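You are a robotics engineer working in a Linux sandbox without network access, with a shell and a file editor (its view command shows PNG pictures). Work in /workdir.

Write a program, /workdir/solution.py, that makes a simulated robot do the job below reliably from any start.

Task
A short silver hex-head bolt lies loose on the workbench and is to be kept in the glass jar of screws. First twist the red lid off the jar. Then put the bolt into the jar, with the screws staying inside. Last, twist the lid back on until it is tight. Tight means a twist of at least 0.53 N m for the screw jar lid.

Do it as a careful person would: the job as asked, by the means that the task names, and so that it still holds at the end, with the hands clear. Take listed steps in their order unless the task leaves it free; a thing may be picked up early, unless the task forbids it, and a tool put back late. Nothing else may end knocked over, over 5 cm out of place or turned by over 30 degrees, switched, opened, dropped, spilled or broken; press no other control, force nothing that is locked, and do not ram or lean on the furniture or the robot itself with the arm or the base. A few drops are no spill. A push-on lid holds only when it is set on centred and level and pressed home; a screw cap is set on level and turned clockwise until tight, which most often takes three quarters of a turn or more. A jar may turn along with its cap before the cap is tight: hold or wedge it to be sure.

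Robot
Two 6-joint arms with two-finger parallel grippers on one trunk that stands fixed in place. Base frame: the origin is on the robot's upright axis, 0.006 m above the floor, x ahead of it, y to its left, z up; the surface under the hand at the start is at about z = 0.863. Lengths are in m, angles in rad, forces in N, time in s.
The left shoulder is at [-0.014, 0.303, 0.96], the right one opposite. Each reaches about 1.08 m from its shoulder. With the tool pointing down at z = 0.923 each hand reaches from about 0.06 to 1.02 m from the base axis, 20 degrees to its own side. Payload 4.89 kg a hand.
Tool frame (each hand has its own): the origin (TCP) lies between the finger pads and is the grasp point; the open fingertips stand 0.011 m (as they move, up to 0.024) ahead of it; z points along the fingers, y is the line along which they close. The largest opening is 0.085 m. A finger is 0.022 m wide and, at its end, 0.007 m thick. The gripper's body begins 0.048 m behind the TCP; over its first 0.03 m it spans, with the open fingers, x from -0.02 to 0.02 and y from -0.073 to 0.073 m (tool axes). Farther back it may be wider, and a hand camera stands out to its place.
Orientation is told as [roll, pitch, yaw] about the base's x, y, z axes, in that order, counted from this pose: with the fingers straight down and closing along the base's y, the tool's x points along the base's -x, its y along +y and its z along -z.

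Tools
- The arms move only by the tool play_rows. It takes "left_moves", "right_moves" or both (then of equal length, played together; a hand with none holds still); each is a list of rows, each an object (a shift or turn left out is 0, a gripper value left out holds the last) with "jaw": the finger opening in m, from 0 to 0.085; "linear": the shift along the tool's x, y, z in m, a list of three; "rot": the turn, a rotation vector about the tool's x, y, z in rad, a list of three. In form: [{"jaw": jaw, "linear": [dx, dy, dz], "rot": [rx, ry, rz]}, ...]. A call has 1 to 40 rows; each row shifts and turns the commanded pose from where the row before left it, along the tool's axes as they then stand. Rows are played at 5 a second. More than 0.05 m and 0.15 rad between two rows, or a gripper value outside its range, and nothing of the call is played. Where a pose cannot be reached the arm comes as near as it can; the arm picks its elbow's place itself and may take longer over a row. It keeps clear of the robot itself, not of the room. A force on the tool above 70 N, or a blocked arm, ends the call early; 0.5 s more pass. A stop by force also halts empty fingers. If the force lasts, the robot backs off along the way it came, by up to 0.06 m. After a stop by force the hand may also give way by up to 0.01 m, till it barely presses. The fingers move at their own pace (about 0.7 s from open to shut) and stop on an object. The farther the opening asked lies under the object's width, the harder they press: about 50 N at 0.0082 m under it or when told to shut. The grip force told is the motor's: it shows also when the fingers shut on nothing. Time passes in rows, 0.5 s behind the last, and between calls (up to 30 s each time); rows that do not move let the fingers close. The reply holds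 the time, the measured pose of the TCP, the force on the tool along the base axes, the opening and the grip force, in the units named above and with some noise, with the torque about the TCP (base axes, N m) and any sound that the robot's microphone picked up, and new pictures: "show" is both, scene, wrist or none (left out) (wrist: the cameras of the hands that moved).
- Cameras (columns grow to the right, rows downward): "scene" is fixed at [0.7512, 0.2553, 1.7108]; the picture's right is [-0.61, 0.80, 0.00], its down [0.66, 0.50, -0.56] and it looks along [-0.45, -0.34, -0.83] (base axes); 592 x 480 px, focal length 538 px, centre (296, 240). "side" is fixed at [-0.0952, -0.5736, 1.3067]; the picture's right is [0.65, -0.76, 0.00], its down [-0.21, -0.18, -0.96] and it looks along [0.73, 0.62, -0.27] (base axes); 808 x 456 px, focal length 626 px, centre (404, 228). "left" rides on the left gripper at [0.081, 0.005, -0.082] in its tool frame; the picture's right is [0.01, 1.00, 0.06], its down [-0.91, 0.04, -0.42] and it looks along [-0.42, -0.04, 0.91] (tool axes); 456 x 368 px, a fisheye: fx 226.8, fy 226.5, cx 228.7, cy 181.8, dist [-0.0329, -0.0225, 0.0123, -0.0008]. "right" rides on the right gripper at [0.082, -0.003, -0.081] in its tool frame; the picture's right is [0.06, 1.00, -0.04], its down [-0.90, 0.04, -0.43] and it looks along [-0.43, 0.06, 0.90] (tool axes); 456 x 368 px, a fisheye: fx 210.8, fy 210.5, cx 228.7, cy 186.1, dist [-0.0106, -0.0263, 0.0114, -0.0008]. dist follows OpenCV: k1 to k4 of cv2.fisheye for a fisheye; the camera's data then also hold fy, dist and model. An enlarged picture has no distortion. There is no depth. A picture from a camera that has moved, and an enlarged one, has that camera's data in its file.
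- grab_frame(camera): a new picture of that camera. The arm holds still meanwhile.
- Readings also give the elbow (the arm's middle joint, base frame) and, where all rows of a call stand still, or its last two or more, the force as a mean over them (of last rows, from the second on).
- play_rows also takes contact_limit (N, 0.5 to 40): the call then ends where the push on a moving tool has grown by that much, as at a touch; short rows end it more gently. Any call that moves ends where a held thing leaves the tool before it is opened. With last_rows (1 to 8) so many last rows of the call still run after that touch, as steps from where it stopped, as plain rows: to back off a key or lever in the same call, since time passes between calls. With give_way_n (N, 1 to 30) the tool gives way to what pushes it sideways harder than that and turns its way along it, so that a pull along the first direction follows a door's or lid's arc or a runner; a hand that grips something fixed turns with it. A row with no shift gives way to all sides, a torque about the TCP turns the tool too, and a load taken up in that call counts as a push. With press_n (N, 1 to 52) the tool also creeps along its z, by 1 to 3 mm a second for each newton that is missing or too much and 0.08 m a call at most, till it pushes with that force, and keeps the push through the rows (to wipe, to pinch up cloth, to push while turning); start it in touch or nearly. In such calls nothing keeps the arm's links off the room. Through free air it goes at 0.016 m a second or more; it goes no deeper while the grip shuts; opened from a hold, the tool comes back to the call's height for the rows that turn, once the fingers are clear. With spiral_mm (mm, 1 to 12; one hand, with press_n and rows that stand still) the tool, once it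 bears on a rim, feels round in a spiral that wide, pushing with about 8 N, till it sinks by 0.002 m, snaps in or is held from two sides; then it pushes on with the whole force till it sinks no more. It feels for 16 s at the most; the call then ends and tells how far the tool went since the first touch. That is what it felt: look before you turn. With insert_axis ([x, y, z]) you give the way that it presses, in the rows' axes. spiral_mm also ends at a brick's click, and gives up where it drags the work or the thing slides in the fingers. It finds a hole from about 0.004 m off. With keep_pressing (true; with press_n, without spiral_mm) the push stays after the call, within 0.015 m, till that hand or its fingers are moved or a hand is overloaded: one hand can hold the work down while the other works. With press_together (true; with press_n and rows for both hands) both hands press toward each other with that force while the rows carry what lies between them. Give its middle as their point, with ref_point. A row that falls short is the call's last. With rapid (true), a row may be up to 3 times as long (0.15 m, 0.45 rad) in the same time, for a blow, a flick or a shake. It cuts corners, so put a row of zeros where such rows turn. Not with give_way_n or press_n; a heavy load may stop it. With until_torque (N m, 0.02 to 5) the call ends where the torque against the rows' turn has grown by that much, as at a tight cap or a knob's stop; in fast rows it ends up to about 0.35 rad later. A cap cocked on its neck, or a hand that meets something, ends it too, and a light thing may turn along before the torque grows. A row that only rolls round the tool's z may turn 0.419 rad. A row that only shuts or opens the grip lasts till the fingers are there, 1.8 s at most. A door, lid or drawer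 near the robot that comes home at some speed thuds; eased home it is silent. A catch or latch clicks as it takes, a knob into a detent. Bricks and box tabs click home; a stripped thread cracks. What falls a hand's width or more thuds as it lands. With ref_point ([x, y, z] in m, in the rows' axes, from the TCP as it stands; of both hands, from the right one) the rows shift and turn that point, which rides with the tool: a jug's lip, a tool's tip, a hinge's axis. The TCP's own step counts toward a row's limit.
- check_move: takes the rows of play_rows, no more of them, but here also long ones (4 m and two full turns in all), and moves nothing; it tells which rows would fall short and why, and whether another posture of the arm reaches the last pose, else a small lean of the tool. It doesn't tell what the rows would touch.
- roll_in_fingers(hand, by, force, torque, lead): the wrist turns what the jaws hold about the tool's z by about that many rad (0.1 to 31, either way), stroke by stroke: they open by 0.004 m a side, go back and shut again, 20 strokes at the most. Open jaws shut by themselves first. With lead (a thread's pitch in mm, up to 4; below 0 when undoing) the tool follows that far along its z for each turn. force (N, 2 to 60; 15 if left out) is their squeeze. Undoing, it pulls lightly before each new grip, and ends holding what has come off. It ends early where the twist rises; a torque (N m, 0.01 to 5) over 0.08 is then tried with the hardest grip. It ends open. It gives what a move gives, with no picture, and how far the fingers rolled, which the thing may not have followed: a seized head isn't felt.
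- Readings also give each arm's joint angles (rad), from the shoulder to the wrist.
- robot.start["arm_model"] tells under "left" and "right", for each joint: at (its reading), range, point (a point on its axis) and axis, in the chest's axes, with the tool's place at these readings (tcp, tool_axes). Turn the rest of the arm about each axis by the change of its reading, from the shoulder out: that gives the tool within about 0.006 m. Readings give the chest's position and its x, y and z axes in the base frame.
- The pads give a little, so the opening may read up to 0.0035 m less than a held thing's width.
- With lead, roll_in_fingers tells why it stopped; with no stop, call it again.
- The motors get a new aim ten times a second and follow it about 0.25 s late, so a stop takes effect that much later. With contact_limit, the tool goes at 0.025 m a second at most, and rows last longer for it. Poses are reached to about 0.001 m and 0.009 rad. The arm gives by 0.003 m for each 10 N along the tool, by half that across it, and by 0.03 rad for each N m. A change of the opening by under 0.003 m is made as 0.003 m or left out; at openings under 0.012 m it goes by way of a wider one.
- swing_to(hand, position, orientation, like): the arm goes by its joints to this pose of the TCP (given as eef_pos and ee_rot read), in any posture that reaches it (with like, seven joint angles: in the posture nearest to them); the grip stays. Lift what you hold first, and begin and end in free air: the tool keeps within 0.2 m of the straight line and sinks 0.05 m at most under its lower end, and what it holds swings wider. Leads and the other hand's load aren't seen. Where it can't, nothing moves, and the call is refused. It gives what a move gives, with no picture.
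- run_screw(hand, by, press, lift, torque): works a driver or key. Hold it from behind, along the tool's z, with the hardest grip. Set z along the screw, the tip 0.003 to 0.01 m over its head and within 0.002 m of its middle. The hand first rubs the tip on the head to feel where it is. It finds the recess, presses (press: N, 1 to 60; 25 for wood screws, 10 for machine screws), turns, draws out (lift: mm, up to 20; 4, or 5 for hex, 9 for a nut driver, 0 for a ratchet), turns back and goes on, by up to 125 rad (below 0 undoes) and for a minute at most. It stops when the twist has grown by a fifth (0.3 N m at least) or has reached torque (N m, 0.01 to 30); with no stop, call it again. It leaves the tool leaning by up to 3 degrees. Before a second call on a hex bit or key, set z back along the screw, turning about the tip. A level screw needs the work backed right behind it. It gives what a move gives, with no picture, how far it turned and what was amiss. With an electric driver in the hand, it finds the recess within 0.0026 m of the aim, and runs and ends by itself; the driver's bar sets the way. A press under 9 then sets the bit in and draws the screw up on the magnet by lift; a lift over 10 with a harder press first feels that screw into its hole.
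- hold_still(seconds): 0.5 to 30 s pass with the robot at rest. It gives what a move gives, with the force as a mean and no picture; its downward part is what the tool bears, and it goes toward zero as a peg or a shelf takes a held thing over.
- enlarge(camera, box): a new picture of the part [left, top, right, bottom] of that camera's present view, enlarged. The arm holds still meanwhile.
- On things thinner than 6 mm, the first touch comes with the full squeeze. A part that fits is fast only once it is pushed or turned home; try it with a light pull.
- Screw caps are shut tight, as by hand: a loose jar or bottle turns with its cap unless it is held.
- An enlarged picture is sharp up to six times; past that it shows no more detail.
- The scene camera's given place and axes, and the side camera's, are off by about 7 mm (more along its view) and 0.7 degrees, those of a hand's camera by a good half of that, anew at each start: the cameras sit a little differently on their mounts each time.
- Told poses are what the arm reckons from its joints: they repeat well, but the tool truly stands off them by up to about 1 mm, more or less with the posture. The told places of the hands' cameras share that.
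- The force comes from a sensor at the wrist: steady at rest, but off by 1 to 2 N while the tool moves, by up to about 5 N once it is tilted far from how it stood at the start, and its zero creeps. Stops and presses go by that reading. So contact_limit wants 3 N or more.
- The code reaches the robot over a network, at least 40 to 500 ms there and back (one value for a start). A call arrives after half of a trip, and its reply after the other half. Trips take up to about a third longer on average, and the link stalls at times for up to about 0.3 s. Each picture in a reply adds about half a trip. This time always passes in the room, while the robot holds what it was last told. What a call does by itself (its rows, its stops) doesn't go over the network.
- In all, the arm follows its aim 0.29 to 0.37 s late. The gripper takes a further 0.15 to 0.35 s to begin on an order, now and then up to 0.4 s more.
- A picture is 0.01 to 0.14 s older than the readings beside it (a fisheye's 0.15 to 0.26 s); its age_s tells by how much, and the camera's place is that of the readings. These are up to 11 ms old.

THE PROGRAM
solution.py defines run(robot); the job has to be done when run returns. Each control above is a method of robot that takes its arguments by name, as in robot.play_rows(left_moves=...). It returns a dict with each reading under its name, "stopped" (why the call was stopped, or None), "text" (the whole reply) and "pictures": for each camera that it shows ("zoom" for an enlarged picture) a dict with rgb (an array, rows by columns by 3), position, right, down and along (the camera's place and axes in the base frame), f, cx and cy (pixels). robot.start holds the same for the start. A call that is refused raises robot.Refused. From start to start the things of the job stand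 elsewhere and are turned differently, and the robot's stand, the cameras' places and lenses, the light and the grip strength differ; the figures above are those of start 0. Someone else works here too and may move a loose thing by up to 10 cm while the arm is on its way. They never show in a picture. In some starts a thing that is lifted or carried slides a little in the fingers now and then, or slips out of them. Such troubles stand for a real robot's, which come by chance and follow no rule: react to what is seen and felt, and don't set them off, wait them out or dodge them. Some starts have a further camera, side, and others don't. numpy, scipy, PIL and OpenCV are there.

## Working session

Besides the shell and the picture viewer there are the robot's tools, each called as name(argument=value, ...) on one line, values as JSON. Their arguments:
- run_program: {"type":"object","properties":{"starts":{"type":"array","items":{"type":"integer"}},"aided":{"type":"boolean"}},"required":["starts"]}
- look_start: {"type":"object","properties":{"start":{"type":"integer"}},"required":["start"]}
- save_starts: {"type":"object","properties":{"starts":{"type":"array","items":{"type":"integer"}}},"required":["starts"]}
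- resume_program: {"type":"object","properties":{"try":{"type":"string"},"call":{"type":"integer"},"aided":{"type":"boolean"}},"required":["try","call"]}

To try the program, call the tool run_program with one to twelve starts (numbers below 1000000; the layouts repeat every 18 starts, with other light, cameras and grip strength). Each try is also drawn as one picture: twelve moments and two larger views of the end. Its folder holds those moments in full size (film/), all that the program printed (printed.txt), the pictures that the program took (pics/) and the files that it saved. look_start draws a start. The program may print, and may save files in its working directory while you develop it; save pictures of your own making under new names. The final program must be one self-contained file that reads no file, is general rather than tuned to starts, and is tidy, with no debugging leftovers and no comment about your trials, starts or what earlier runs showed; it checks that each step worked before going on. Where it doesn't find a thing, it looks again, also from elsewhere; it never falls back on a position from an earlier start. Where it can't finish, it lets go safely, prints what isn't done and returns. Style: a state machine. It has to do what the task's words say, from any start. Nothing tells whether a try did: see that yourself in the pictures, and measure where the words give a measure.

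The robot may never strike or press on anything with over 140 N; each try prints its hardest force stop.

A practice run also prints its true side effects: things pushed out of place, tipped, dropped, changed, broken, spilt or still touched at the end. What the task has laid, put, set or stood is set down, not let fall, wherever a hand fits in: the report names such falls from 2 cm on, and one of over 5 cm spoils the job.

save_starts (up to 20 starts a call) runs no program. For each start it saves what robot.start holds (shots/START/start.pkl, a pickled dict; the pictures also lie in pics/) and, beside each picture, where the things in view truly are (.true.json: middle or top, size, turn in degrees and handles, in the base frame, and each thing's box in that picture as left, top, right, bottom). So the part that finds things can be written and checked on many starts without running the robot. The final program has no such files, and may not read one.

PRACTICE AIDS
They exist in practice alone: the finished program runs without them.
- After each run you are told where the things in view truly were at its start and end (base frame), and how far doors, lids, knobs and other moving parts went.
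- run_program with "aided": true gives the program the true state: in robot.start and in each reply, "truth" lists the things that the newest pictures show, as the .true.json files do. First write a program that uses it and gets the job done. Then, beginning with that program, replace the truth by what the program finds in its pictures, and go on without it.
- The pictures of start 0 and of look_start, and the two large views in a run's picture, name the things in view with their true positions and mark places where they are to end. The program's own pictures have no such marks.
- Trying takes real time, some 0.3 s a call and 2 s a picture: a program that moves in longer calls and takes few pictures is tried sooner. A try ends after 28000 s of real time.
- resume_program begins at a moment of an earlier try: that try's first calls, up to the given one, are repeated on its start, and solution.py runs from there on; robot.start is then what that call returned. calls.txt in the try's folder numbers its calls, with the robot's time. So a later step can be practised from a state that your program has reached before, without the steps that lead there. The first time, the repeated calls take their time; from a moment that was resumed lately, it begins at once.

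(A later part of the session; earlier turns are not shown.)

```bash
        self.bolt[2] = bench + SHANK / 2
        note('bench', bench)  # DEV
        return self.hold_jar

    def start_over(self):
        """The jar isn't where it was: clear the view and look afresh."""
        self.withdraw_holder()
        p, R = np.array([0.45, self.holder.outward * 0.3, self.bench + 0.33]), tool_axes(0.0)
        if self.holder.flip == 1:
            self.travel(self.holder, p, R, jaw=0.085)
        else:
            self.travel(self.worker, *self.rest_pose(self.worker), jaw=0.085)
            self.holder.swing(p, R, 1)
        return self.survey

    def hold_jar(self):
        """Grip the jar from the side, seeing on the way that it is still there."""
        hand = self.holder
        for bearing in self.hold_bearings()[:24:3]:
            try:
                hand.swing(*self.hold_pose(bearing, HOLD_STANDOFF, 0.19), -1)
                break
            except self.robot.Refused:
                continue
        else:
            raise Stuck("the jar can't be gripped from the side")
        note('bearing', bearing, hand.joints)  # DEV
        top = self.over_jar(LID_TOP)
        seen = find_lid(self.pictures([hand]), top[2])
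        if seen is not None and apart(seen, top) > 0.025:
            return self.start_over
        self.bearing = bearing
        hand.move(self.hold_pose(bearing, HOLD_STANDOFF, 0.1)[0])
        if not hand.feel(self.hold_pose(bearing, HOLD_STANDOFF)[0], 8.0):
            return self.start_over
        seen = lid_from_the_side(hand.picture(), top)
        note('side', seen, None if seen is None else hand.R.T @ (seen - top))  # DEV
        if seen is None or np.any(abs(hand.R.T @ (seen - top))[1:] > [0.006, 0.016]):
            return self.start_over
        if not hand.feel(self.hold_pose(bearing)[0], 8.0):
            return self.start_over
        hand.set_jaw(0.05)
        if not hand.holds(2 * JAR_RADIUS, 0.006):
            return self.start_over
        if not self.worker_reaches_jar():
            self.slide_jar(self.jar_slide(lambda shift: True))
        return self.unscrew

    def slide_jar(self, shift):
        hand, before = self.holder, self.holder.p
        note('slide', shift)  # DEV
        arrived = hand.move(before + shift, step=0.005, contact_limit=15.0)
        self.slides.append(hand.p - before)
        self.jar = self.jar + self.slides[-1]
        if not arrived or not hand.holds(2 * JAR_RADIUS, 0.006):
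            raise Stuck("the jar couldn't be slid along the bench")

    def make_room(self, suits):
        """Slide the jar away from a thing that lies too near to it for the worker."""
        shift = self.jar_slide(suits)
        self.travel(self.worker, *self.rest_pose(self.worker))
        self.slide_jar(shift)

    def unscrew(self):
        """Give the lid most of a turn anticlockwise and try with a light pull whether it is off."""
        hand, top = self.worker, self.over_jar(LID_TOP)
        top = self.measure(hand, fit_circle, top)[0] if hand.calibrated else self.calibrate(hand, top)
        if top is None:
            return self.unscrew
        self.jar = at_height(top, self.bench)
        self.travel(hand, top + UP * 0.04, self.twisting_axes(-1), jaw=LID_OPEN)
        if hand.feel(top + UP * LID_GRIP):
            hand.set_jaw(LID_SHUT)
        if hand.holds(2 * LID_RADIUS, 0.005):
            hand.twist(-0.3, 0.03)
            hand.twist(0.15 - hand.room_to_twist(-1), 0.14)
            if hand.feel(hand.p + UP * 0.022, 6.0) and hand.holds(2 * LID_RADIUS, 0.005):
                hand.carry("lid")
                self.opened = True
                return self.park_lid
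        hand.set_jaw(LID_OPEN)
        hand.rise(0.04)
        return self.unscrew

    def set_down(self, pose, opening):
        """Lower what the worker carries until it bears on the bench, and let go of it."""
        hand, (p, R) = self.worker, pose
        self.travel(hand, p + UP * 0.02, R)
        if not hand.touch_down(self.bench + FINGERTIP - 0.01):
            raise Stuck("the bench wasn't felt under the hand")
        hand.set_jaw(opening)
        hand.rise(0.04)

    def park_lid(self):
        pose = self.parking_pose()
        self.set_down(pose, LID_OPEN)
        self.lid = at_height(pose[0], self.bench + LID_HEIGHT)
        return self.look_into_jar

    def look_into_jar(self):
        """Measure the open mouth, and see whether the bolt has joined the screws."""
        ring, view = self.measure(self.worker, fit_circle, self.over_jar(RING_TOP), lambda q, _: abs(self.worker.room_to_twist(1, q) - 4.5))
        if ring is None:
            return self.look_into_jar
        self.jar = at_height(ring, self.bench)
        contents = jar_contents(view, ring)
        if self.screws_alone is None:
            self.screws_alone = contents
        elif not self.bolt_inside and bolt_was_added(self.screws_alone, contents):
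            self.bolt_inside, self.bolt = True, None
        return self.take_lid if self.bolt_inside or self.lid is None else self.locate_bolt

    def locate_bolt(self):
        hand = self.worker
        wanted = hand.kinematics.inverse(at_height(self.bolt, self.bench + 0.1), tool_axes(self.bolt[3]))
        cost = None if wanted is None else lambda q, _: 0.3 * abs(q[6] - wanted[6])
        bolt, _ = self.measure(hand, fit_bolt, self.bolt, cost)
        if bolt is None:
            bolt = self.search([hand], self.spot_bolt)
            if bolt is None:
                raise Stuck("the bolt wasn't found again")
            self.bolt = bolt
            return self.locate_bolt
        self.bolt = bolt
        if self.slanted_pose(bolt):
            return self.take_bolt
        if self.upright_pose(bolt):
            return self.relay_bolt
        self.make_room(lambda shift: self.upright_pose(bolt, shift, 0.015))
        return self.look_into_jar

    def pinch_bolt(self, pose):
        """Feel for the bench on both sides of the shank, close on it and lift. False if that missed."""
        hand, (p, R) = self.worker, pose
        self.travel(hand, p + UP * 0.025, R, jaw=BOLT_OPEN)
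        if hand.touch_down(p[2] - 0.008) and hand.p[2] < p[2] + 0.005:
            note('pinch', hand.p - p)  # DEV
            hand.rise(0.0013)
            hand.set_jaw(0.0)
            if hand.holds(SHANK, 0.003):
                hand.carry("bolt")
            else:
                hand.set_jaw(BOLT_OPEN)
        hand.rise(0.03)
        return hand.load is not None

    def relay_bolt(self):
        """Lay the bolt where there is room for the slanted grip."""
        grip = self.upright_pose(self.bolt)
        p, R = self.laying_pose(grip)
        if self.pinch_bolt(grip):
            self.set_down((p, R), BOLT_OPEN)
            self.bolt = np.array([*p[:2], self.bolt[2], self.bolt[3] - turn_between(grip[1], R)[2]])
        return self.locate_bolt

    def take_bolt(self):
        return self.insert_bolt if self.pinch_bolt(self.slanted_pose(self.bolt)) else self.locate_bolt

    def insert_bolt(self):
        """Reach into the mouth with the bolt hanging head down, and let go of it at the screws."""
        hand = self.worker
        hand.rise(0.03)
        sideways = [tool_axes(self.bearing + a) for a in np.linspace(1.3, 2 * math.pi - 1.3, 15)]
        pose = self.best_pose(hand, [(self.over_jar(0.17), R) for R in sideways], SHANK, self.least_turn(hand), 0.0)
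        if pose is None:
            raise Stuck("the jar's mouth is out of reach")
        R = pose[1]
        self.travel(hand, self.over_jar(0.18), R)
        for aside in (0.006, 0.012, 0.0):
            hand.move(self.over_jar(0.17) - aside * R[:, 0])
            if hand.feel(self.over_jar(0.127) - aside * R[:, 0], 3.0) and hand.feel(self.over_jar(0.113) - 0.002 * R[:, 0], 3.0):
                hand.touch_down(self.bench + 0.088)
                note('release', hand.p[2] - self.bench)  # DEV
                hand.set_jaw(hand.width + 0.005)
                hand.feel(hand.p + UP * 0.045, 10.0)
                hand.move(at_height(hand.p, self.bench + 0.17))
                return self.look_into_jar
            hand.move(at_height(hand.p, self.bench + 0.17))
        p, R = self.parking_pose()
        self.set_down((p + UP * 0.04, R), BOLT_OPEN)
        self.bolt[:2] = p[:2]
        return self.look_into_jar

    def take_lid(self):
        hand = self.worker
        top = None
        if self.lid is not None:
            top, _ = self.measure(hand, fit_circle, self.lid)
        if top is None:
            self.lid = self.search([hand], lambda views: find_lid(views, self.bench + LID_HEIGHT))
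            if self.lid is None:
                raise Stuck("the lid wasn't found again")
            return self.take_lid
        self.lid = top
        if not self.bolt_inside:
            return self.locate_bolt
        pose = self.lid_pose(top)
        if pose is None:
            self.make_room(lambda shift: self.lid_pose(top, shift, 0.015))
            return self.look_into_jar
        self.travel(hand, pose[0] + UP * 0.025, pose[1], jaw=LID_OPEN)
        if hand.feel(pose[0]):
            hand.set_jaw(LID_SHUT)
        if not hand.holds(2 * LID_RADIUS, 0.005):
            hand.set_jaw(LID_OPEN)
            hand.rise(0.04)
            return self.take_lid
        hand.carry("lid")
        self.lid = None
        self.enlarged(hand.picture(), hand.p - UP * 0.015, 0.045)  # DEV
        hand.rise(0.02)
        return self.seat_lid

    def seat_lid(self):
        """Set the lid level on the neck; it has to sink as far as the thread's start."""
        hand, shut = self.worker, self.over_jar(LID_TOP + LID_GRIP)
        self.travel(hand, shut + UP * 0.035, self.twisting_axes(1))
        self.enlarged(hand.picture(), hand.p - UP * 0.015, 0.045)  # DEV
        hand.feel(shut + UP * 0.018)
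        touched = hand.touch_down(shut[2] - 0.004)
        note('seat', touched, hand.p - shut)  # DEV
        if touched and hand.p[2] < shut[2] + 0.007:
            return self.tighten
        hand.move(shut + UP * 0.035)
        return self.park_lid

    def tighten(self):
        """Run the lid down its thread slowly, then add twist in small steps until it is tight."""
        hand = self.worker
        idle = hand.read("ft_torque")[2]
        hand.move(hand.p - UP * 0.0012)
        twist = 0.0
        if not hand.twist(hand.room_to_twist(1) - 0.3, 0.025, until_torque=0.2):
            while twist < TIGHTEN_TO and hand.room_to_twist(1) > 0.05:
                hand.twist(0.012, 0.012, settle=2)
                twist = hand.read("ft_torque")[2] - idle
                note('twist', twist, hand.room_to_twist(-1))  # DEV
        height = hand.read("eef_pos")[2] - LID_GRIP - self.bench
        note('height', height)  # DEV
        hand.set_jaw(LID_OPEN)
        if twist >= TIGHT:
            self.tight = True
            hand.rise(0.05)
            return self.finish
        hand.follow([(hand.p, hand.R @ turn([0, 0, -a])) for a in np.arange(0.14, 3.2, 0.14)])
        hand.set_jaw(LID_SHUT)
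        return self.tighten

    def recover(self):
        """Something fell from the worker's fingers: let it come to rest, then find out where."""
        hand = self.worker
        if hand.load == "bolt":
            self.bolt[:2] = hand.p[:2]
        else:
            self.lid = at_height(hand.p, self.bench + LID_HEIGHT)
        hand.load = None
        hand.rise(0.06, settle=5)
        return self.look_into_jar

    def withdraw_holder(self):
        """Slide the jar back to its place, let go of it and take the hand away."""
        hand = self.holder
        if self.bearing is None:
            return
        for shift in self.slides[::-1]:
            self.slide_jar(-shift)
        self.slides = []
        hand.set_jaw(0.085)
        hand.move(at_height(self.hold_pose(self.bearing, HOLD_STANDOFF)[0], hand.p[2]), step=0.012)
        hand.move(at_height(hand.p, self.bench + HOLD_HEIGHT + 0.19))
        self.bearing = None

    def finish(self):
        self.travel(self.worker, *self.rest_pose(self.worker))
        self.withdraw_holder()

    def give_up(self, trouble):
        """Put down whatever is carried, take the hands away and say what is left undone."""
        def unload():
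            if self.worker.load:
                p, R = self.parking_pose()
                self.set_down((p + UP * 0.04, R), LID_OPEN)

        for step in (unload, lambda: self.travel(self.worker, *self.rest_pose(self.worker)), self.withdraw_holder):
            try:
                step()
            except (Stuck, Slipped, self.robot.Refused) as more:
                self.worker.load = None
                print(f"While letting go: {more}")
        steps = (("twisting the lid off", self.opened), ("putting the bolt in", self.bolt_inside), ("tightening the lid", self.tight))
        print(f"Stopped because {trouble}. Not done: {', '.join(name for name, done in steps if not done) or 'tidying up'}.")


def run(robot):
    Job(robot).run()
E
cat > devtail.py <<'E'


import pickle, time, traceback
np.set_printoptions(precision=4, suppress=True, linewidth=220)
_LOG = []
_R = [None]
def note(*a):
    _LOG.append(' '.join(f'{x:.4f}' if isinstance(x, (float, np.floating)) else str(x) for x in a))
    if a[0] == 'STATE' and _R[0]:
        _R[0].state = a[1]; _LOG[-1] += f'  #{_R[0].n} t={_R[0].clock} ' + _R[0].short()
class Spy:
    def __init__(self, robot):
        self.robot, self.start, self.Refused = robot, robot.start, robot.Refused
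        self.truth, self.n, self.clock, self.state, self.views = {}, 0, 0, '', []
        self.see(robot.start)
    def see(self, r):
        for t in r.get('truth') or []: self.truth[t['name']] = t
    def short(self):
        return ' '.join(f"{n[-4:]}{t['centre']}y{t['yaw']:.0f}t{t['tilt']}" for n, t in self.truth.items() if 'jar' in n or 'bolt' in n)
    def __getattr__(self, name):
        def call(**kw):
            try:
                r = getattr(self.robot, name)(**kw)
            except self.Refused as e:
                _LOG.append(f'  !REFUSED {name} {e}'); raise
            self.n += 1; self.see(r); self.clock = r.get('clock', self.clock)
            if name in ('play_rows', 'swing_to'):
                s = kw.get('hand') or ('left' if 'left_moves' in kw else 'right')
                ex = {k: v for k, v in r.items() if k not in self.start and k != 'truth' and 'mean' not in k and 'allow' not in k and 'stopped' not in k}
                _LOG.append(f"  .{self.n} {self.clock} {s[0]} n{len(kw.get(s + '_moves', []))} {r[s + '_eef_pos']} q6 {r[s + '_joint angles'][6]} w{r[s + '_gripper_width']} g{r[s + '_grasp_force']} f{r[s + '_force']} tz{r[s + '_ft_torque'][2]} {(r['stopped'] or '')[:110]} {self.short()}")
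                if ex or (r['stopped'] and 'as was asked' not in r['stopped'] and 'torque grew' not in r['stopped']): _LOG.append(f"  !EXTRA #{self.n} {ex} {r['stopped']}")
            for c, v in (r.get('pictures') or {}).items():
                self.views.append((self.n, self.state, kw.get('camera'), c, {**v, 'rgb': cv2.imencode('.png', v['rgb'])[1]}, dict(self.truth)))
            return r
        return call
def run(robot):
    spy = _R[0] = Spy(robot); t = time.process_time()
    try:
        globals().get('dev_job', Job)(spy).run()
    except Exception:
        _LOG.append('!CRASH ' + traceback.format_exc()); print(_LOG[-1])
    note('STATE', 'end'); note('cpu', time.process_time() - t)
    open('log.txt', 'w').write('\n'.join(_LOG) + '\n'); pickle.dump(spy.views, open('views.pkl', 'wb'))
E
cat > build.sh <<'E'
#!/bin/bash
# build.sh [extra.py] : dev build ; build.sh final : clean build
cd /workdir/dev
cat p0_head.py p1_kin.py p2_vis.py p3_hand.py p4_job.py devtail.py > sol.py
if [ "$1" = final ]; then cat p0_head.py p1_kin.py p2_vis.py p3_hand.py p4_job.py | grep -v '# DEV$' > ../solution.py
else cat sol.py $1 > ../solution.py; fi
python3 -m py_compile ../solution.py && wc -l ../solution.py
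E
chmod +x build.sh; ./build.sh
cat > t6.py <<'E'
from sol import *
import sol,glob
for f in ['002_start0/v01_bolt_zoom.pkl']+[g[8:] for g in sorted(glob.glob('../runs/006_start0/*zoom.pkl'))]:
    c,T=pickle.load(open('../runs/'+f,'rb')); v=View('z',c); t=time.time()
    if 'bolt' in f: print(f,fit_bolt(v,np.array([0.505,0.18,0.868])),sol._LOG[-1],time.time()-t)
    elif 'lid' in f: print(f,fit_circle(v,np.array([0.51,-0.03,0.878])),time.time()-t)
    else: print(f,fit_circle(v,np.array([0.51,-0.18,0.948])))
s=pickle.load(open('../shots/0/start.pkl','rb'))
for h in('left','right'):
    H=Hand(None,s,h); print(H.solve(H.p,H.R),H.joints,H.room_to_twist(1)); print(H.solve(np.array([0.5,0,0.92]),tool_axes(-H.outward*0.4+math.pi,1.52),-1))
E
python3 t6.py
```

```text
1277 ../solution.py
002_start0/v01_bolt_zoom.pkl [0.507  0.1894 0.868  0.6907] boltfit 0.8640 0.7525 0.21138620376586914
006_start0/v02_lid_zoom.pkl [ 0.5014 -0.0321  0.878 ] 0.03399658203125
006_start0/v04_bolt_zoom.pkl [0.5002 0.1831 0.868  0.6664] boltfit 0.8003 0.6729 0.19667935371398926
006_start0/v10_open_zoom.pkl [ 0.5056 -0.1905  0.948 ]
[ 0.5633 -0.0139  0.      1.2738  1.2599  1.5709  0.5627] [ 0.564 -0.014  0.     1.274  1.26   1.571  0.564] 3.6183300000000003
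[ 0.6337  0.3688  0.      2.1761  0.9219 -1.8036  0.012 ]
[ 0.0511 -0.0859  0.      1.3943  1.3084  1.5708  0.0497] [ 0.052 -0.087  0.     1.395  1.309  1.571  0.051] 3.00333
[ 0.6329  0.3685  0.      2.1765  0.922  -1.804   0.0121]
```

```bash
cd /workdir/dev && wc -l p*.py devtail.py && cat build.sh && cat p0_head.py p1_kin.py
```

```text
   90 p0_head.py
   64 p1_kin.py
  297 p2_vis.py
  143 p3_hand.py
  640 p4_job.py
   43 devtail.py
 1277 total
#!/bin/bash
# build.sh [extra.py] : dev build ; build.sh final : clean build
cd /workdir/dev
cat p0_head.py p1_kin.py p2_vis.py p3_hand.py p4_job.py devtail.py > sol.py
if [ "$1" = final ]; then cat p0_head.py p1_kin.py p2_vis.py p3_hand.py p4_job.py | grep -v '# DEV$' > ../solution.py
else cat sol.py $1 > ../solution.py; fi
python3 -m py_compile ../solution.py && wc -l ../solution.py
"""Put the loose hex bolt into the jar of screws and screw the lid back on tight.

One hand, the holder, grips the jar from the side throughout. The other, the worker, twists the
lid off, sets it down, lowers the bolt into the jar at a slant, and twists the lid back on.
Lengths are in m, angles in rad, forces in N; places are in the base frame.
"""
import math
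from collections import Counter

import cv2
import numpy as np
from scipy.ndimage import map_coordinates, maximum_filter1d
from scipy.optimize import least_squares, minimize
from scipy.spatial.distance import cdist
from scipy.spatial.transform import Rotation

# Nominal sizes of the things; heights count from the bench top.
BENCH_Z = 0.868
JAR_RADIUS, RING_TOP, SCREWS_TOP = 0.036, 0.085, 0.035
LID_TOP, LID_RADIUS, LID_HEIGHT = 0.102, 0.0305, 0.015
BOLT_LENGTH, SHANK, HEAD, HEAD_LENGTH = 0.047, 0.010, 0.017, 0.007
THREAD_LEAD = 0.004 / (2 * math.pi)
TIGHT, TIGHTEN_TO = 0.53, 0.8

# How the things are taken.
HOLD_HEIGHT, HOLD_DIP, HOLD_STANDOFF = 0.059, 0.05, 0.07
LID_GRIP, LID_OPEN, LID_SHUT = 0.009, 0.076, 0.05
BOLT_OPEN, BOLT_LEAN = 0.026, 0.85
FINGERTIP, FINGER_HALF_WIDTH = 0.024, 0.011
LOOK_HEIGHT = 0.12

# The part of the bench that is searched, and a neutral colour for its wood.
AREA_MIDDLE, AREA_HALF = np.array([0.58, 0.0]), np.array([0.30, 0.62])
WOOD = np.array([200.0, 165.0, 130.0])

UP = np.array([0.0, 0.0, 1.0])
DOWN = np.diag([-1.0, 1.0, -1.0])


class Stuck(Exception):
    """The job can't be carried on."""


class Slipped(Exception):
    """What the worker carried has left its fingers."""


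# ---------------------------------------------------------------- geometry

def unit(v):
    return np.asarray(v, float) / np.linalg.norm(v)


def wrap(a):
    return (a + math.pi) % (2 * math.pi) - math.pi


def heading(a):
    return np.array([math.cos(a), math.sin(a), 0.0])


def at_height(p, z):
    return np.array([p[0], p[1], z])


def apart(a, b):
    """Distance as seen from above."""
    return np.linalg.norm(np.asarray(a)[..., :2] - np.asarray(b)[..., :2], axis=-1)


def turn(vector):
    """Rotation matrix of a rotation vector."""
    return cv2.Rodrigues(np.asarray(vector, float))[0]


def turn_between(a, b):
    """Rotation vector, in the axes of a, that turns a into b."""
    return Rotation.from_matrix(a.T @ b).as_rotvec()


def tool_axes(yaw, lean=0.0):
    """Fingers down, camera opposite to the heading yaw; the wrist then leans over toward that heading."""
    return turn(UP * yaw) @ turn([0, lean, 0]) @ DOWN


def gap_between(a, b):
    """Least distance between two sets of balls, each ball given as x, y, z, radius."""
    return np.min(cdist(a[:, :3], b[:, :3]) - a[:, 3:] - b[:, 3])


class Kinematics:
    """Closed-form kinematics of one arm, from the robot's own arm model."""

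    def __init__(self, model, chest, chest_axes):
        axes = np.array(chest_axes, float).T
        self.at = np.array(model["at"], float)
        self.range = np.array(model["range"], float)
        self.point = np.array(model["point"]) @ axes.T + chest
        self.axis = np.array(model["axis"]) @ axes.T
        self.tcp = axes @ model["tcp"] + chest
        self.tool = axes @ np.array(model["tool_axes"]).T
        p, a = self.point, self.axis
        self.across = unit(a[1] * [1, 1, 0])
        self.out = np.cross(self.across, UP)
        self.upper = self.in_plane(p[3] - p[1])
        self.fore = self.in_plane(p[4] - p[3])
        self.offset = (p[5] - p[0]) @ self.across
        self.link = (p[6] - p[5]) @ a[5]
        self.length = (self.tcp - p[5]) @ self.tool[:, 2]

    def in_plane(self, v):
        return complex(v @ self.out, v[2])

    def forward(self, q):
        """Points on the joint axes, the TCP and the tool axes at these readings."""
        R, t, points = np.eye(3), np.zeros(3), []
        for p, a, d in zip(self.point, self.axis, np.asarray(q) - self.at):
            points.append(R @ p + t)
            step = turn(a * d)
            R, t = R @ step, t + R @ (p - step @ p)
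        return np.array(points), R @ self.tcp + t, R @ self.tool

    def inverse(self, position, R, flip=1):
        """Readings for a pose with the elbow up, or None; flip picks one of the two wrist postures."""
        a = self.axis
        wrist = position - self.length * R[:, 2] - self.point[0]
        radius = math.hypot(wrist[0], wrist[1])
        if radius < abs(self.offset) + 0.02:
            return None
        pan = math.atan2(wrist[1], wrist[0]) - math.asin(self.offset / radius) - math.atan2(self.out[1], self.out[0])
        back = turn(-UP * pan)
        wrist, R = back @ wrist, back @ R
        link = np.cross(self.across, R[:, 2])
        if np.linalg.norm(link) < 1e-3:
            return None
        link = unit(link) * flip * np.sign(np.cross(self.across, self.tool[:, 2]) @ a[5])
        goal = self.in_plane(wrist - self.link * link)
        bend = (abs(goal) ** 2 - abs(self.upper) ** 2 - abs(self.fore) ** 2) / (2 * abs(self.upper) * abs(self.fore))
        if abs(bend) > 1:
            return None
        elbow = math.acos(bend) + np.angle(self.fore / self.upper)
        shoulder = np.angle((self.upper + self.fore * np.exp(-1j * elbow)) / goal)
        pitch = np.angle(self.in_plane(a[5]) / self.in_plane(link))
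        R = turn(-self.across * pitch) @ R
        swing = math.atan2(np.cross(self.tool[:, 2], R[:, 2]) @ a[5], self.tool[:, 2] @ R[:, 2])
        R = turn(-a[5] * swing) @ R
        roll = math.atan2(np.cross(self.tool[:, 0], R[:, 0]) @ a[6], self.tool[:, 0] @ R[:, 0])
        sign = np.sign(a @ self.across)
        q = self.at + [pan * np.sign(a[0][2]), shoulder, 0, elbow * sign[3], (pitch - shoulder - elbow) * sign[4], swing, roll]
        middle = self.range.mean(1)
        q = middle + wrap(q - middle)
        return q if np.all((q >= self.range[:, 0] - 1e-9) & (q <= self.range[:, 1] + 1e-9)) else None
```

```bash
cd /workdir/dev && cat p2_vis.py
```

```text
# ---------------------------------------------------------------- seeing

class View:
    """A picture with its camera."""

    def __init__(self, name, data, correction=0.0):
        self.name, self.rgb = name, np.asarray(data["rgb"], np.uint8)
        self.correction = correction
        self.position = np.array(data["position"], float) + correction
        self.axes = np.array([data["right"], data["down"], data["along"]], float)
        self.focal = np.array([data["f"], data.get("fy", data["f"])], float)
        self.centre = np.array([data["cx"], data["cy"]], float)
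        self.fisheye = [*data["dist"][::-1], 1.0] if data.get("model") == "fisheye" else None
        self.size = np.array(self.rgb.shape[1::-1])

    def project(self, points):
        d = (np.asarray(points, float) - self.position) @ self.axes.T
        if self.fisheye is None:
            scale = 1 / np.maximum(d[..., 2], 1e-3)
        else:
            r = np.maximum(np.hypot(d[..., 0], d[..., 1]), 1e-9)
            angle = np.arctan2(r, d[..., 2])
            scale = angle * np.polyval(self.fisheye, np.minimum(angle, 1.5) ** 2) / r
        return self.centre + self.focal * d[..., :2] * scale[..., None]

    def rays(self, pixels):
        d = (np.asarray(pixels, float) - self.centre) / self.focal
        if self.fisheye is not None:
            angle = r = np.maximum(np.linalg.norm(d, axis=-1, keepdims=True), 1e-9)
            for _ in range(8):
                angle = r / np.polyval(self.fisheye, angle ** 2)
            d = d * np.tan(np.minimum(angle, 1.55)) / r
        d = np.concatenate([d, np.ones_like(d[..., :1])], -1) @ self.axes
        return d / np.linalg.norm(d, axis=-1, keepdims=True)

    def on_plane(self, pixels, z):
        d = self.rays(pixels)
        return self.position + d * (z - self.position[2]) / np.minimum(d[..., 2:], -1e-3)

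    def shows(self, pixels, margin=2):
        inside = np.all((pixels >= margin) & (pixels <= self.size - 1 - margin), -1)
        if self.fisheye is not None:
            inside &= np.linalg.norm(pixels - self.centre, axis=-1) < self.size[0] / 2 - 8 - margin
        return inside

    def plan(self, middle, half, cell):
        """The level plane through middle as a map (rows along x, columns along y): colours, what is seen, places."""
        nx, ny = np.broadcast_to(np.round(np.asarray(half) / cell).astype(int), 2)
        i, j = np.mgrid[-nx:nx + 1, -ny:ny + 1]
        places = middle + cell * np.dstack([i, j, 0 * i])
        pixels = self.project(places).astype(np.float32)
        rgb = cv2.remap(self.rgb, pixels[..., 0], pixels[..., 1], cv2.INTER_LINEAR, borderMode=cv2.BORDER_REPLICATE)
        return rgb, self.shows(pixels), places


def blur(image, sigma):
    return cv2.GaussianBlur(image.astype(np.float32), (0, 0), sigma)


def disc(radius):
    r = int(round(radius))
    return cv2.getStructuringElement(cv2.MORPH_ELLIPSE, (2 * r + 1, 2 * r + 1))


def wood_colour(view):
    """The usual colour of the bench in this picture."""
    u, v = np.mgrid[4:view.size[0]:8, 4:view.size[1]:8].reshape(2, -1)
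    colours = view.rgb[v, u].astype(float) + 1
    near = np.all(np.abs(view.on_plane(np.c_[u, v], BENCH_Z)[:, :2] - AREA_MIDDLE) < 0.7 * AREA_HALF, axis=1)
    plain = (colours @ [1, -2, 1] < 0.2 * colours[:, 0]) & (colours[:, 1] > 0.6 * np.percentile(colours[:, 1], 80))
    return np.median(colours[plain & near if np.sum(plain & near) > 50 else plain], axis=0) if plain.any() else WOOD


def redness(rgb, wood):
    """Near 0 on wood and grey things, up to about 0.8 on the lid, whatever the colour of the light."""
    balanced = blur(rgb, 0.9) * (WOOD / wood)
    return ((balanced @ [1, -2, 1]) / (balanced[..., 0] + 25)).astype(np.float32)


def lid_outline(top, radius=LID_RADIUS, axes=np.eye(3), count=48):
    """Points on the lid's upper and lower edge; the third of the axes points up through it."""
    angles = np.arange(count) * 2 * math.pi / count
    edge = top + radius * (np.outer(np.cos(angles), axes[:, 0]) + np.outer(np.sin(angles), axes[:, 1]))
    return np.vstack([edge, edge - LID_HEIGHT * axes[:, 2]])


def lid_sightings(view, z):
    """Red patches of the lid's size and shape, as (weight, place of the top), if that is at height z."""
    red, found = redness(view.rgb, wood_colour(view)), []
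    for level in (0.07, 0.12, 0.2, 0.35):
        mask = cv2.morphologyEx((red > level).astype(np.uint8), cv2.MORPH_OPEN, disc(2))
        count, labels, stats, centres = cv2.connectedComponentsWithStats(mask)
        for k in np.flatnonzero(stats[1:, cv2.CC_STAT_AREA] > 80) + 1:
            top = at_height(view.on_plane(centres[k], z - LID_HEIGHT / 2), z)
            if np.any(np.abs(top[:2] - AREA_MIDDLE) > AREA_HALF):
                continue
            shape, patch = np.zeros_like(mask), labels == k
            cv2.fillConvexPoly(shape, cv2.convexHull(view.project(lid_outline(top)).round().astype(np.int32)), 1)
            overlap = np.sum(patch & (shape > 0)) / np.sum(patch | (shape > 0))
            if overlap > 0.5:
                found.append((overlap ** 4 * min(1.0, np.percentile(red[patch], 85) / 0.3), top))
    return [s for s in found if not any(t[0] > s[0] and np.linalg.norm(t[1] - s[1]) < 0.04 for t in found)]


def find_lid(views, z):
    """Roughly where the top of the red lid is, given its likely height; None if no picture shows it."""
    sightings = [s for view in views for s in lid_sightings(view, z)]
    groups = [[s for s in sightings if np.linalg.norm(s[1] - top) < 0.05] for _, top in sightings]
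    best = max(groups, key=lambda group: sum(s[0] for s in group), default=[])
    if sum(s[0] for s in best) < 0.15:
        return None
    return np.average([s[1] for s in best], axis=0, weights=[s[0] for s in best])


def fit_circle(view, rough):
    """Middle of the red lid, or of the red ring on the jar's neck, seen from straight above; None if absent."""
    wood, cell = wood_colour(view), 0.001
    rgb, seen, places = view.plan(rough, 0.07, cell)
    red = np.clip(redness(rgb, wood), 0, 0.3) * seen
    distance = np.hypot(*np.mgrid[-42:43, -42:43]) * cell
    best = (-1.0, None, None)
    for radius in LID_RADIUS * np.arange(0.88, 1.13, 0.03):
        inner, outer = (np.float32(abs(distance - radius - shift) < 0.0012) for shift in (-0.0014, 0.003))
        score = cv2.filter2D(red.astype(np.float32), -1, inner / inner.sum() - outer / outer.sum(), borderType=cv2.BORDER_CONSTANT)
        if score.max() > best[0]:
            best = (score.max(), places.reshape(-1, 3)[np.argmax(score)], radius)
    _, middle, radius = best
    spokes = np.array([heading(a) for a in np.arange(90) * 2 * math.pi / 90])
    radii = radius + np.arange(-0.003, 0.003, 0.0001)
    pixels = view.project(middle + spokes[:, None] * radii[:, None])
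    profiles = map_coordinates(redness(view.rgb, wood), [pixels[..., 1], pixels[..., 0]], order=1, mode="nearest")
    drop = profiles[:, :-8] - profiles[:, 8:]
    edge = (middle + spokes * radii[4 + np.argmax(drop, axis=1), None])[drop.max(axis=1) > 0.03]
    if len(edge) < 50:
        return None
    fit = least_squares(lambda c: apart(edge, c) - c[2], [*middle[:2], radius], loss="cauchy", f_scale=0.0003, x_scale=0.001)
    return at_height(fit.x, rough[2]) if np.sum(abs(fit.fun) < 0.0006) >= 50 else None


def lid_from_the_side(view, expected):
    """Where the lid is, by the bearings of its two sides in a level view; None if it isn't about there."""
    mask = cv2.morphologyEx(np.uint8(redness(view.rgb, wood_colour(view)) > 0.3), cv2.MORPH_OPEN, disc(3))
    labels = cv2.connectedComponents(mask)[1]
    pixel = view.project(expected + LID_RADIUS * unit((view.position - expected) * [1, 1, 0]) - UP * LID_HEIGHT / 2)
    if not view.shows(pixel) or not mask[int(pixel[1]), int(pixel[0])]:
        return None
    rays = view.rays(np.argwhere(labels == labels[int(pixel[1]), int(pixel[0])])[:, ::-1])
    right, left = np.percentile(np.arctan2(rays[:, 1], rays[:, 0]), [0.2, 99.8])
    return at_height(view.position + heading((left + right) / 2) * LID_RADIUS / math.sin((left - right) / 2), expected[2])


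def bar(length, width, angle, cell, size, shift=(0.0, 0.0)):
    """A soft-edged rectangle about the middle of a small map."""
    i, j = np.mgrid[-size:size + 1, -size:size + 1] * cell - np.reshape(shift[:2], (2, 1, 1))
    along, across = i * math.cos(angle) + j * math.sin(angle), j * math.cos(angle) - i * math.sin(angle)
    return (np.clip((length / 2 - abs(along)) / cell + 0.5, 0, 1) * np.clip((width / 2 - abs(across)) / cell + 0.5, 0, 1)).astype(np.float32)


def steel_map(rgb, cell):
    """How much greyer than the wood round it each cell of a map is, and how much it differs at all."""
    wood = cv2.medianBlur(rgb, int(0.06 / cell) | 1)
    change = np.log((blur(rgb, 0.7) + 12) / (wood + 12.0))
    greyer = change[..., 2] - change[..., 0]
    return greyer.astype(np.float32), np.abs(change.mean(-1)).astype(np.float32)


def bolt_candidates(views, bench, count=6):
    """Places where the pictures show something like a small grey bar on plain wood, the likeliest first."""
    cell, total = 0.002, 0.0
    for view in views:
        rgb, seen, places = view.plan(at_height(AREA_MIDDLE, bench + SHANK / 2), AREA_HALF, cell)
        greyer, shade = steel_map(rgb, cell)
        odd = np.minimum(np.maximum(greyer, 0) + 0.35 * shade, 0.35)
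        busy = np.minimum(np.abs(greyer) + 0.35 * shade, 0.35)
        score = 0.0
        for angle in np.arange(12) * math.pi / 12:
            inner = bar(BOLT_LENGTH - 0.004, SHANK, angle, cell, 24)
            around = bar(BOLT_LENGTH + 0.036, 0.046, angle, cell, 24) - bar(BOLT_LENGTH + 0.016, 0.026, angle, cell, 24)
            score = np.maximum(score, cv2.filter2D(odd, -1, inner / inner.sum()) - 2 * cv2.filter2D(busy, -1, around / around.sum()))
        total = total + blur(cv2.dilate(score * seen, disc(0.010 / cell)), 0.004 / cell)
    found = []
    for _ in range(count):
        k = np.unravel_index(np.argmax(total), total.shape)
        found.append(places[k])
        total[np.linalg.norm(places - places[k], axis=-1) < 0.04] = 0
    return found


def fit_bolt(view, rough):
    """Middle of the bolt and its heading from head to tip, as x, y, z, heading; None if no bolt is there."""
    cell, size = 0.0008, 42
    fine, _, _ = view.plan(rough, 0.064, cell / 2)
    rgb, seen, places = view.plan(rough, 0.064, cell)
    greyer, shade = steel_map(rgb, cell)
    light = np.log(fine.mean(-1) + 12)
    glitter = blur(abs(blur(light, 0.7) - blur(light, 2.5)), 1.5)[::2, ::2]
    steel = np.float32(np.clip((greyer + 0.15 * shade + glitter) / 0.25, 0, 1) * seen)

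    def pattern(angle, shift=np.zeros(2)):
        head = shift - heading(angle)[:2] * (BOLT_LENGTH - HEAD_LENGTH) / 2
        shape = np.maximum(bar(BOLT_LENGTH, SHANK, angle, cell, size, shift), bar(HEAD_LENGTH, HEAD, angle, cell, size, head))
        window = bar(BOLT_LENGTH + 0.014, HEAD + 0.009, angle, cell, size, shift)
        shape = (shape - shape.sum() / window.sum()) * window
        return shape / np.linalg.norm(shape), window

    def likeness(apply, angle, shift=np.zeros(2)):
        shape, window = pattern(angle, shift)
        spread = apply(steel ** 2, window) - apply(steel, window) ** 2 / window.sum()
        return apply(steel, shape) / np.sqrt(np.maximum(spread, 0) + 0.01 * window.sum())

    angles = np.arange(48) * 2 * math.pi / 48
    scores = np.array([likeness(lambda a, k: cv2.matchTemplate(a, k, cv2.TM_CCORR), angle) for angle in angles])
    n, i, j = np.unravel_index(np.argmax(scores), scores.shape)
    part = np.s_[i:i + 2 * size + 1, j:j + 2 * size + 1]
    fit = minimize(lambda v: -likeness(lambda a, k: np.sum(a[part] * k), angles[n] + 0.06 * v[2], v[:2] * cell), np.zeros(3),
                   method="Nelder-Mead", options={"initial_simplex": np.eye(4, 3), "xatol": 0.05, "fatol": 1e-3})
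    note('boltfit', -fit.fun, scores[(n + 24) % 48].max())  # DEV
    if -fit.fun < 0.72:
        return None
    return np.array([*(places[i + size, j + size, :2] + fit.x[:2] * cell), rough[2], wrap(angles[n] + 0.06 * fit.x[2])])


def jar_contents(view, ring):
    """A map of the light and dark of what lies in the open jar."""
    light = np.log(view.plan(ring - UP * (RING_TOP - SCREWS_TOP), 0.036, 0.0004)[0].mean(-1) + 12)
    return blur(light, 1.0) - blur(light, 6.0)


def bolt_was_added(before, after):
    """Whether a patch of the bolt's size now covers screws that could be seen before."""
    _, _, _, (j, i) = cv2.minMaxLoc(cv2.matchTemplate(after[30:-30, 30:-30], before[38:-38, 38:-38], cv2.TM_CCOEFF_NORMED))
    after = np.roll(after, (8 - i, 8 - j), (0, 1))
    changed = 1 - 2 * blur(before * after, 4) / (blur(before ** 2 + after ** 2, 4) + 1e-4)
    inside = disc(len(after) // 2) & (np.hypot(*np.indices(after.shape) - len(after) // 2) * 0.0004 < 0.030)
    changed = np.float32(changed * inside)
    bars = [bar(0.036, 0.007, angle, 0.0004, 48) for angle in np.arange(18) * math.pi / 18]
    most = max(cv2.filter2D(changed, -1, b / b.sum()).max() for b in bars)
    note('added', most, np.median(changed[inside > 0]))  # DEV
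    return most - np.median(changed[inside > 0]) > 0.4


class BenchMap:
    """Where the bench top is, and how far each place on it is from the things that lie about."""

    CELL = 0.004
    MIDDLE, HALF = np.array([0.56, 0.0]), np.array([0.36, 0.64])

    def __init__(self, views, bench, jar, bolt):
        middle, steps, plain = at_height(self.MIDDLE, bench), [], []
        for view in views:
            rgb, seen, places = view.plan(middle, self.HALF, self.CELL)
            shade = np.log(blur(rgb, 1.0) + 20)
            steps.append((np.linalg.norm(np.gradient(shade, axis=0), axis=-1), seen))
            plain.append(seen & self.bare(rgb, wood_colour(view)))
        self.places = places[..., :2]
        self.inward, self.edge = self.front_edge(steps, [jar[:2], bolt[:2]])
        beyond = self.depth(self.places) < 0.025
        own = (np.linalg.norm(self.places - jar[:2], axis=-1) < 0.052) | (np.linalg.norm(self.places - bolt[:2], axis=-1) < 0.04)
        free = np.any([cv2.morphologyEx((p | beyond | own).astype(np.uint8), cv2.MORPH_OPEN, disc(0.036 / self.CELL)) for p in plain], axis=0)
        self.gap = cv2.distanceTransform(cv2.medianBlur(free.astype(np.uint8), 5), cv2.DIST_L2, 5) * self.CELL

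    @staticmethod
    def bare(rgb, wood):
        """Cells of the bench's colour with no outline in them; scratches and soft stains don't count."""
        change = np.log((cv2.medianBlur(rgb, 5) + 20.0) / (wood + 20))
        slope = np.linalg.norm(np.gradient(blur(change, 0.8), axis=(0, 1)), axis=(0, -1))
        return (slope < 0.075) & (np.abs(change[..., 0] - change[..., 2]) < 0.25) & (change.mean(-1) > -0.55)

    def front_edge(self, steps, on_bench):
        """The long straight outline in front of things known to be on the bench: its inward normal and offset."""
        best = (-1.0, None, None)
        offsets, along = np.arange(0.24, 0.66, self.CELL), np.arange(-0.45, 0.45, 0.01)
        for angle in np.arange(-0.45, 0.45, 0.01):
            inward = heading(angle)[:2]
            i, j = self.index(offsets[:, None, None] * inward + along[:, None] * [-inward[1], inward[0]])
            score = 0.0
            for step, seen in steps:
                strength = np.sum(np.minimum(step, 0.1)[i, j] * seen[i, j], axis=1) / (seen[i, j].sum(axis=1) + 15)
                score = score + maximum_filter1d(strength, 5) + 0.2 * strength
            score = score * (offsets < np.min(np.dot(on_bench, inward)))
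            if score.max() > best[0]:
                best = (score.max(), inward, offsets[np.argmax(score)])
        return best[1:]

    def index(self, points):
        cells = np.round((np.asarray(points)[..., :2] - self.places[0, 0]) / self.CELL).astype(int)
        return tuple(np.moveaxis(np.clip(cells, 0, np.array(self.places.shape[:2]) - 1), -1, 0))

    def depth(self, points):
        """How far behind the front edge the points are."""
        return np.asarray(points)[..., :2] @ self.inward - self.edge

    def room(self, points):
        """How far the points are from other things, seen from above."""
        return self.gap[self.index(points)]
```

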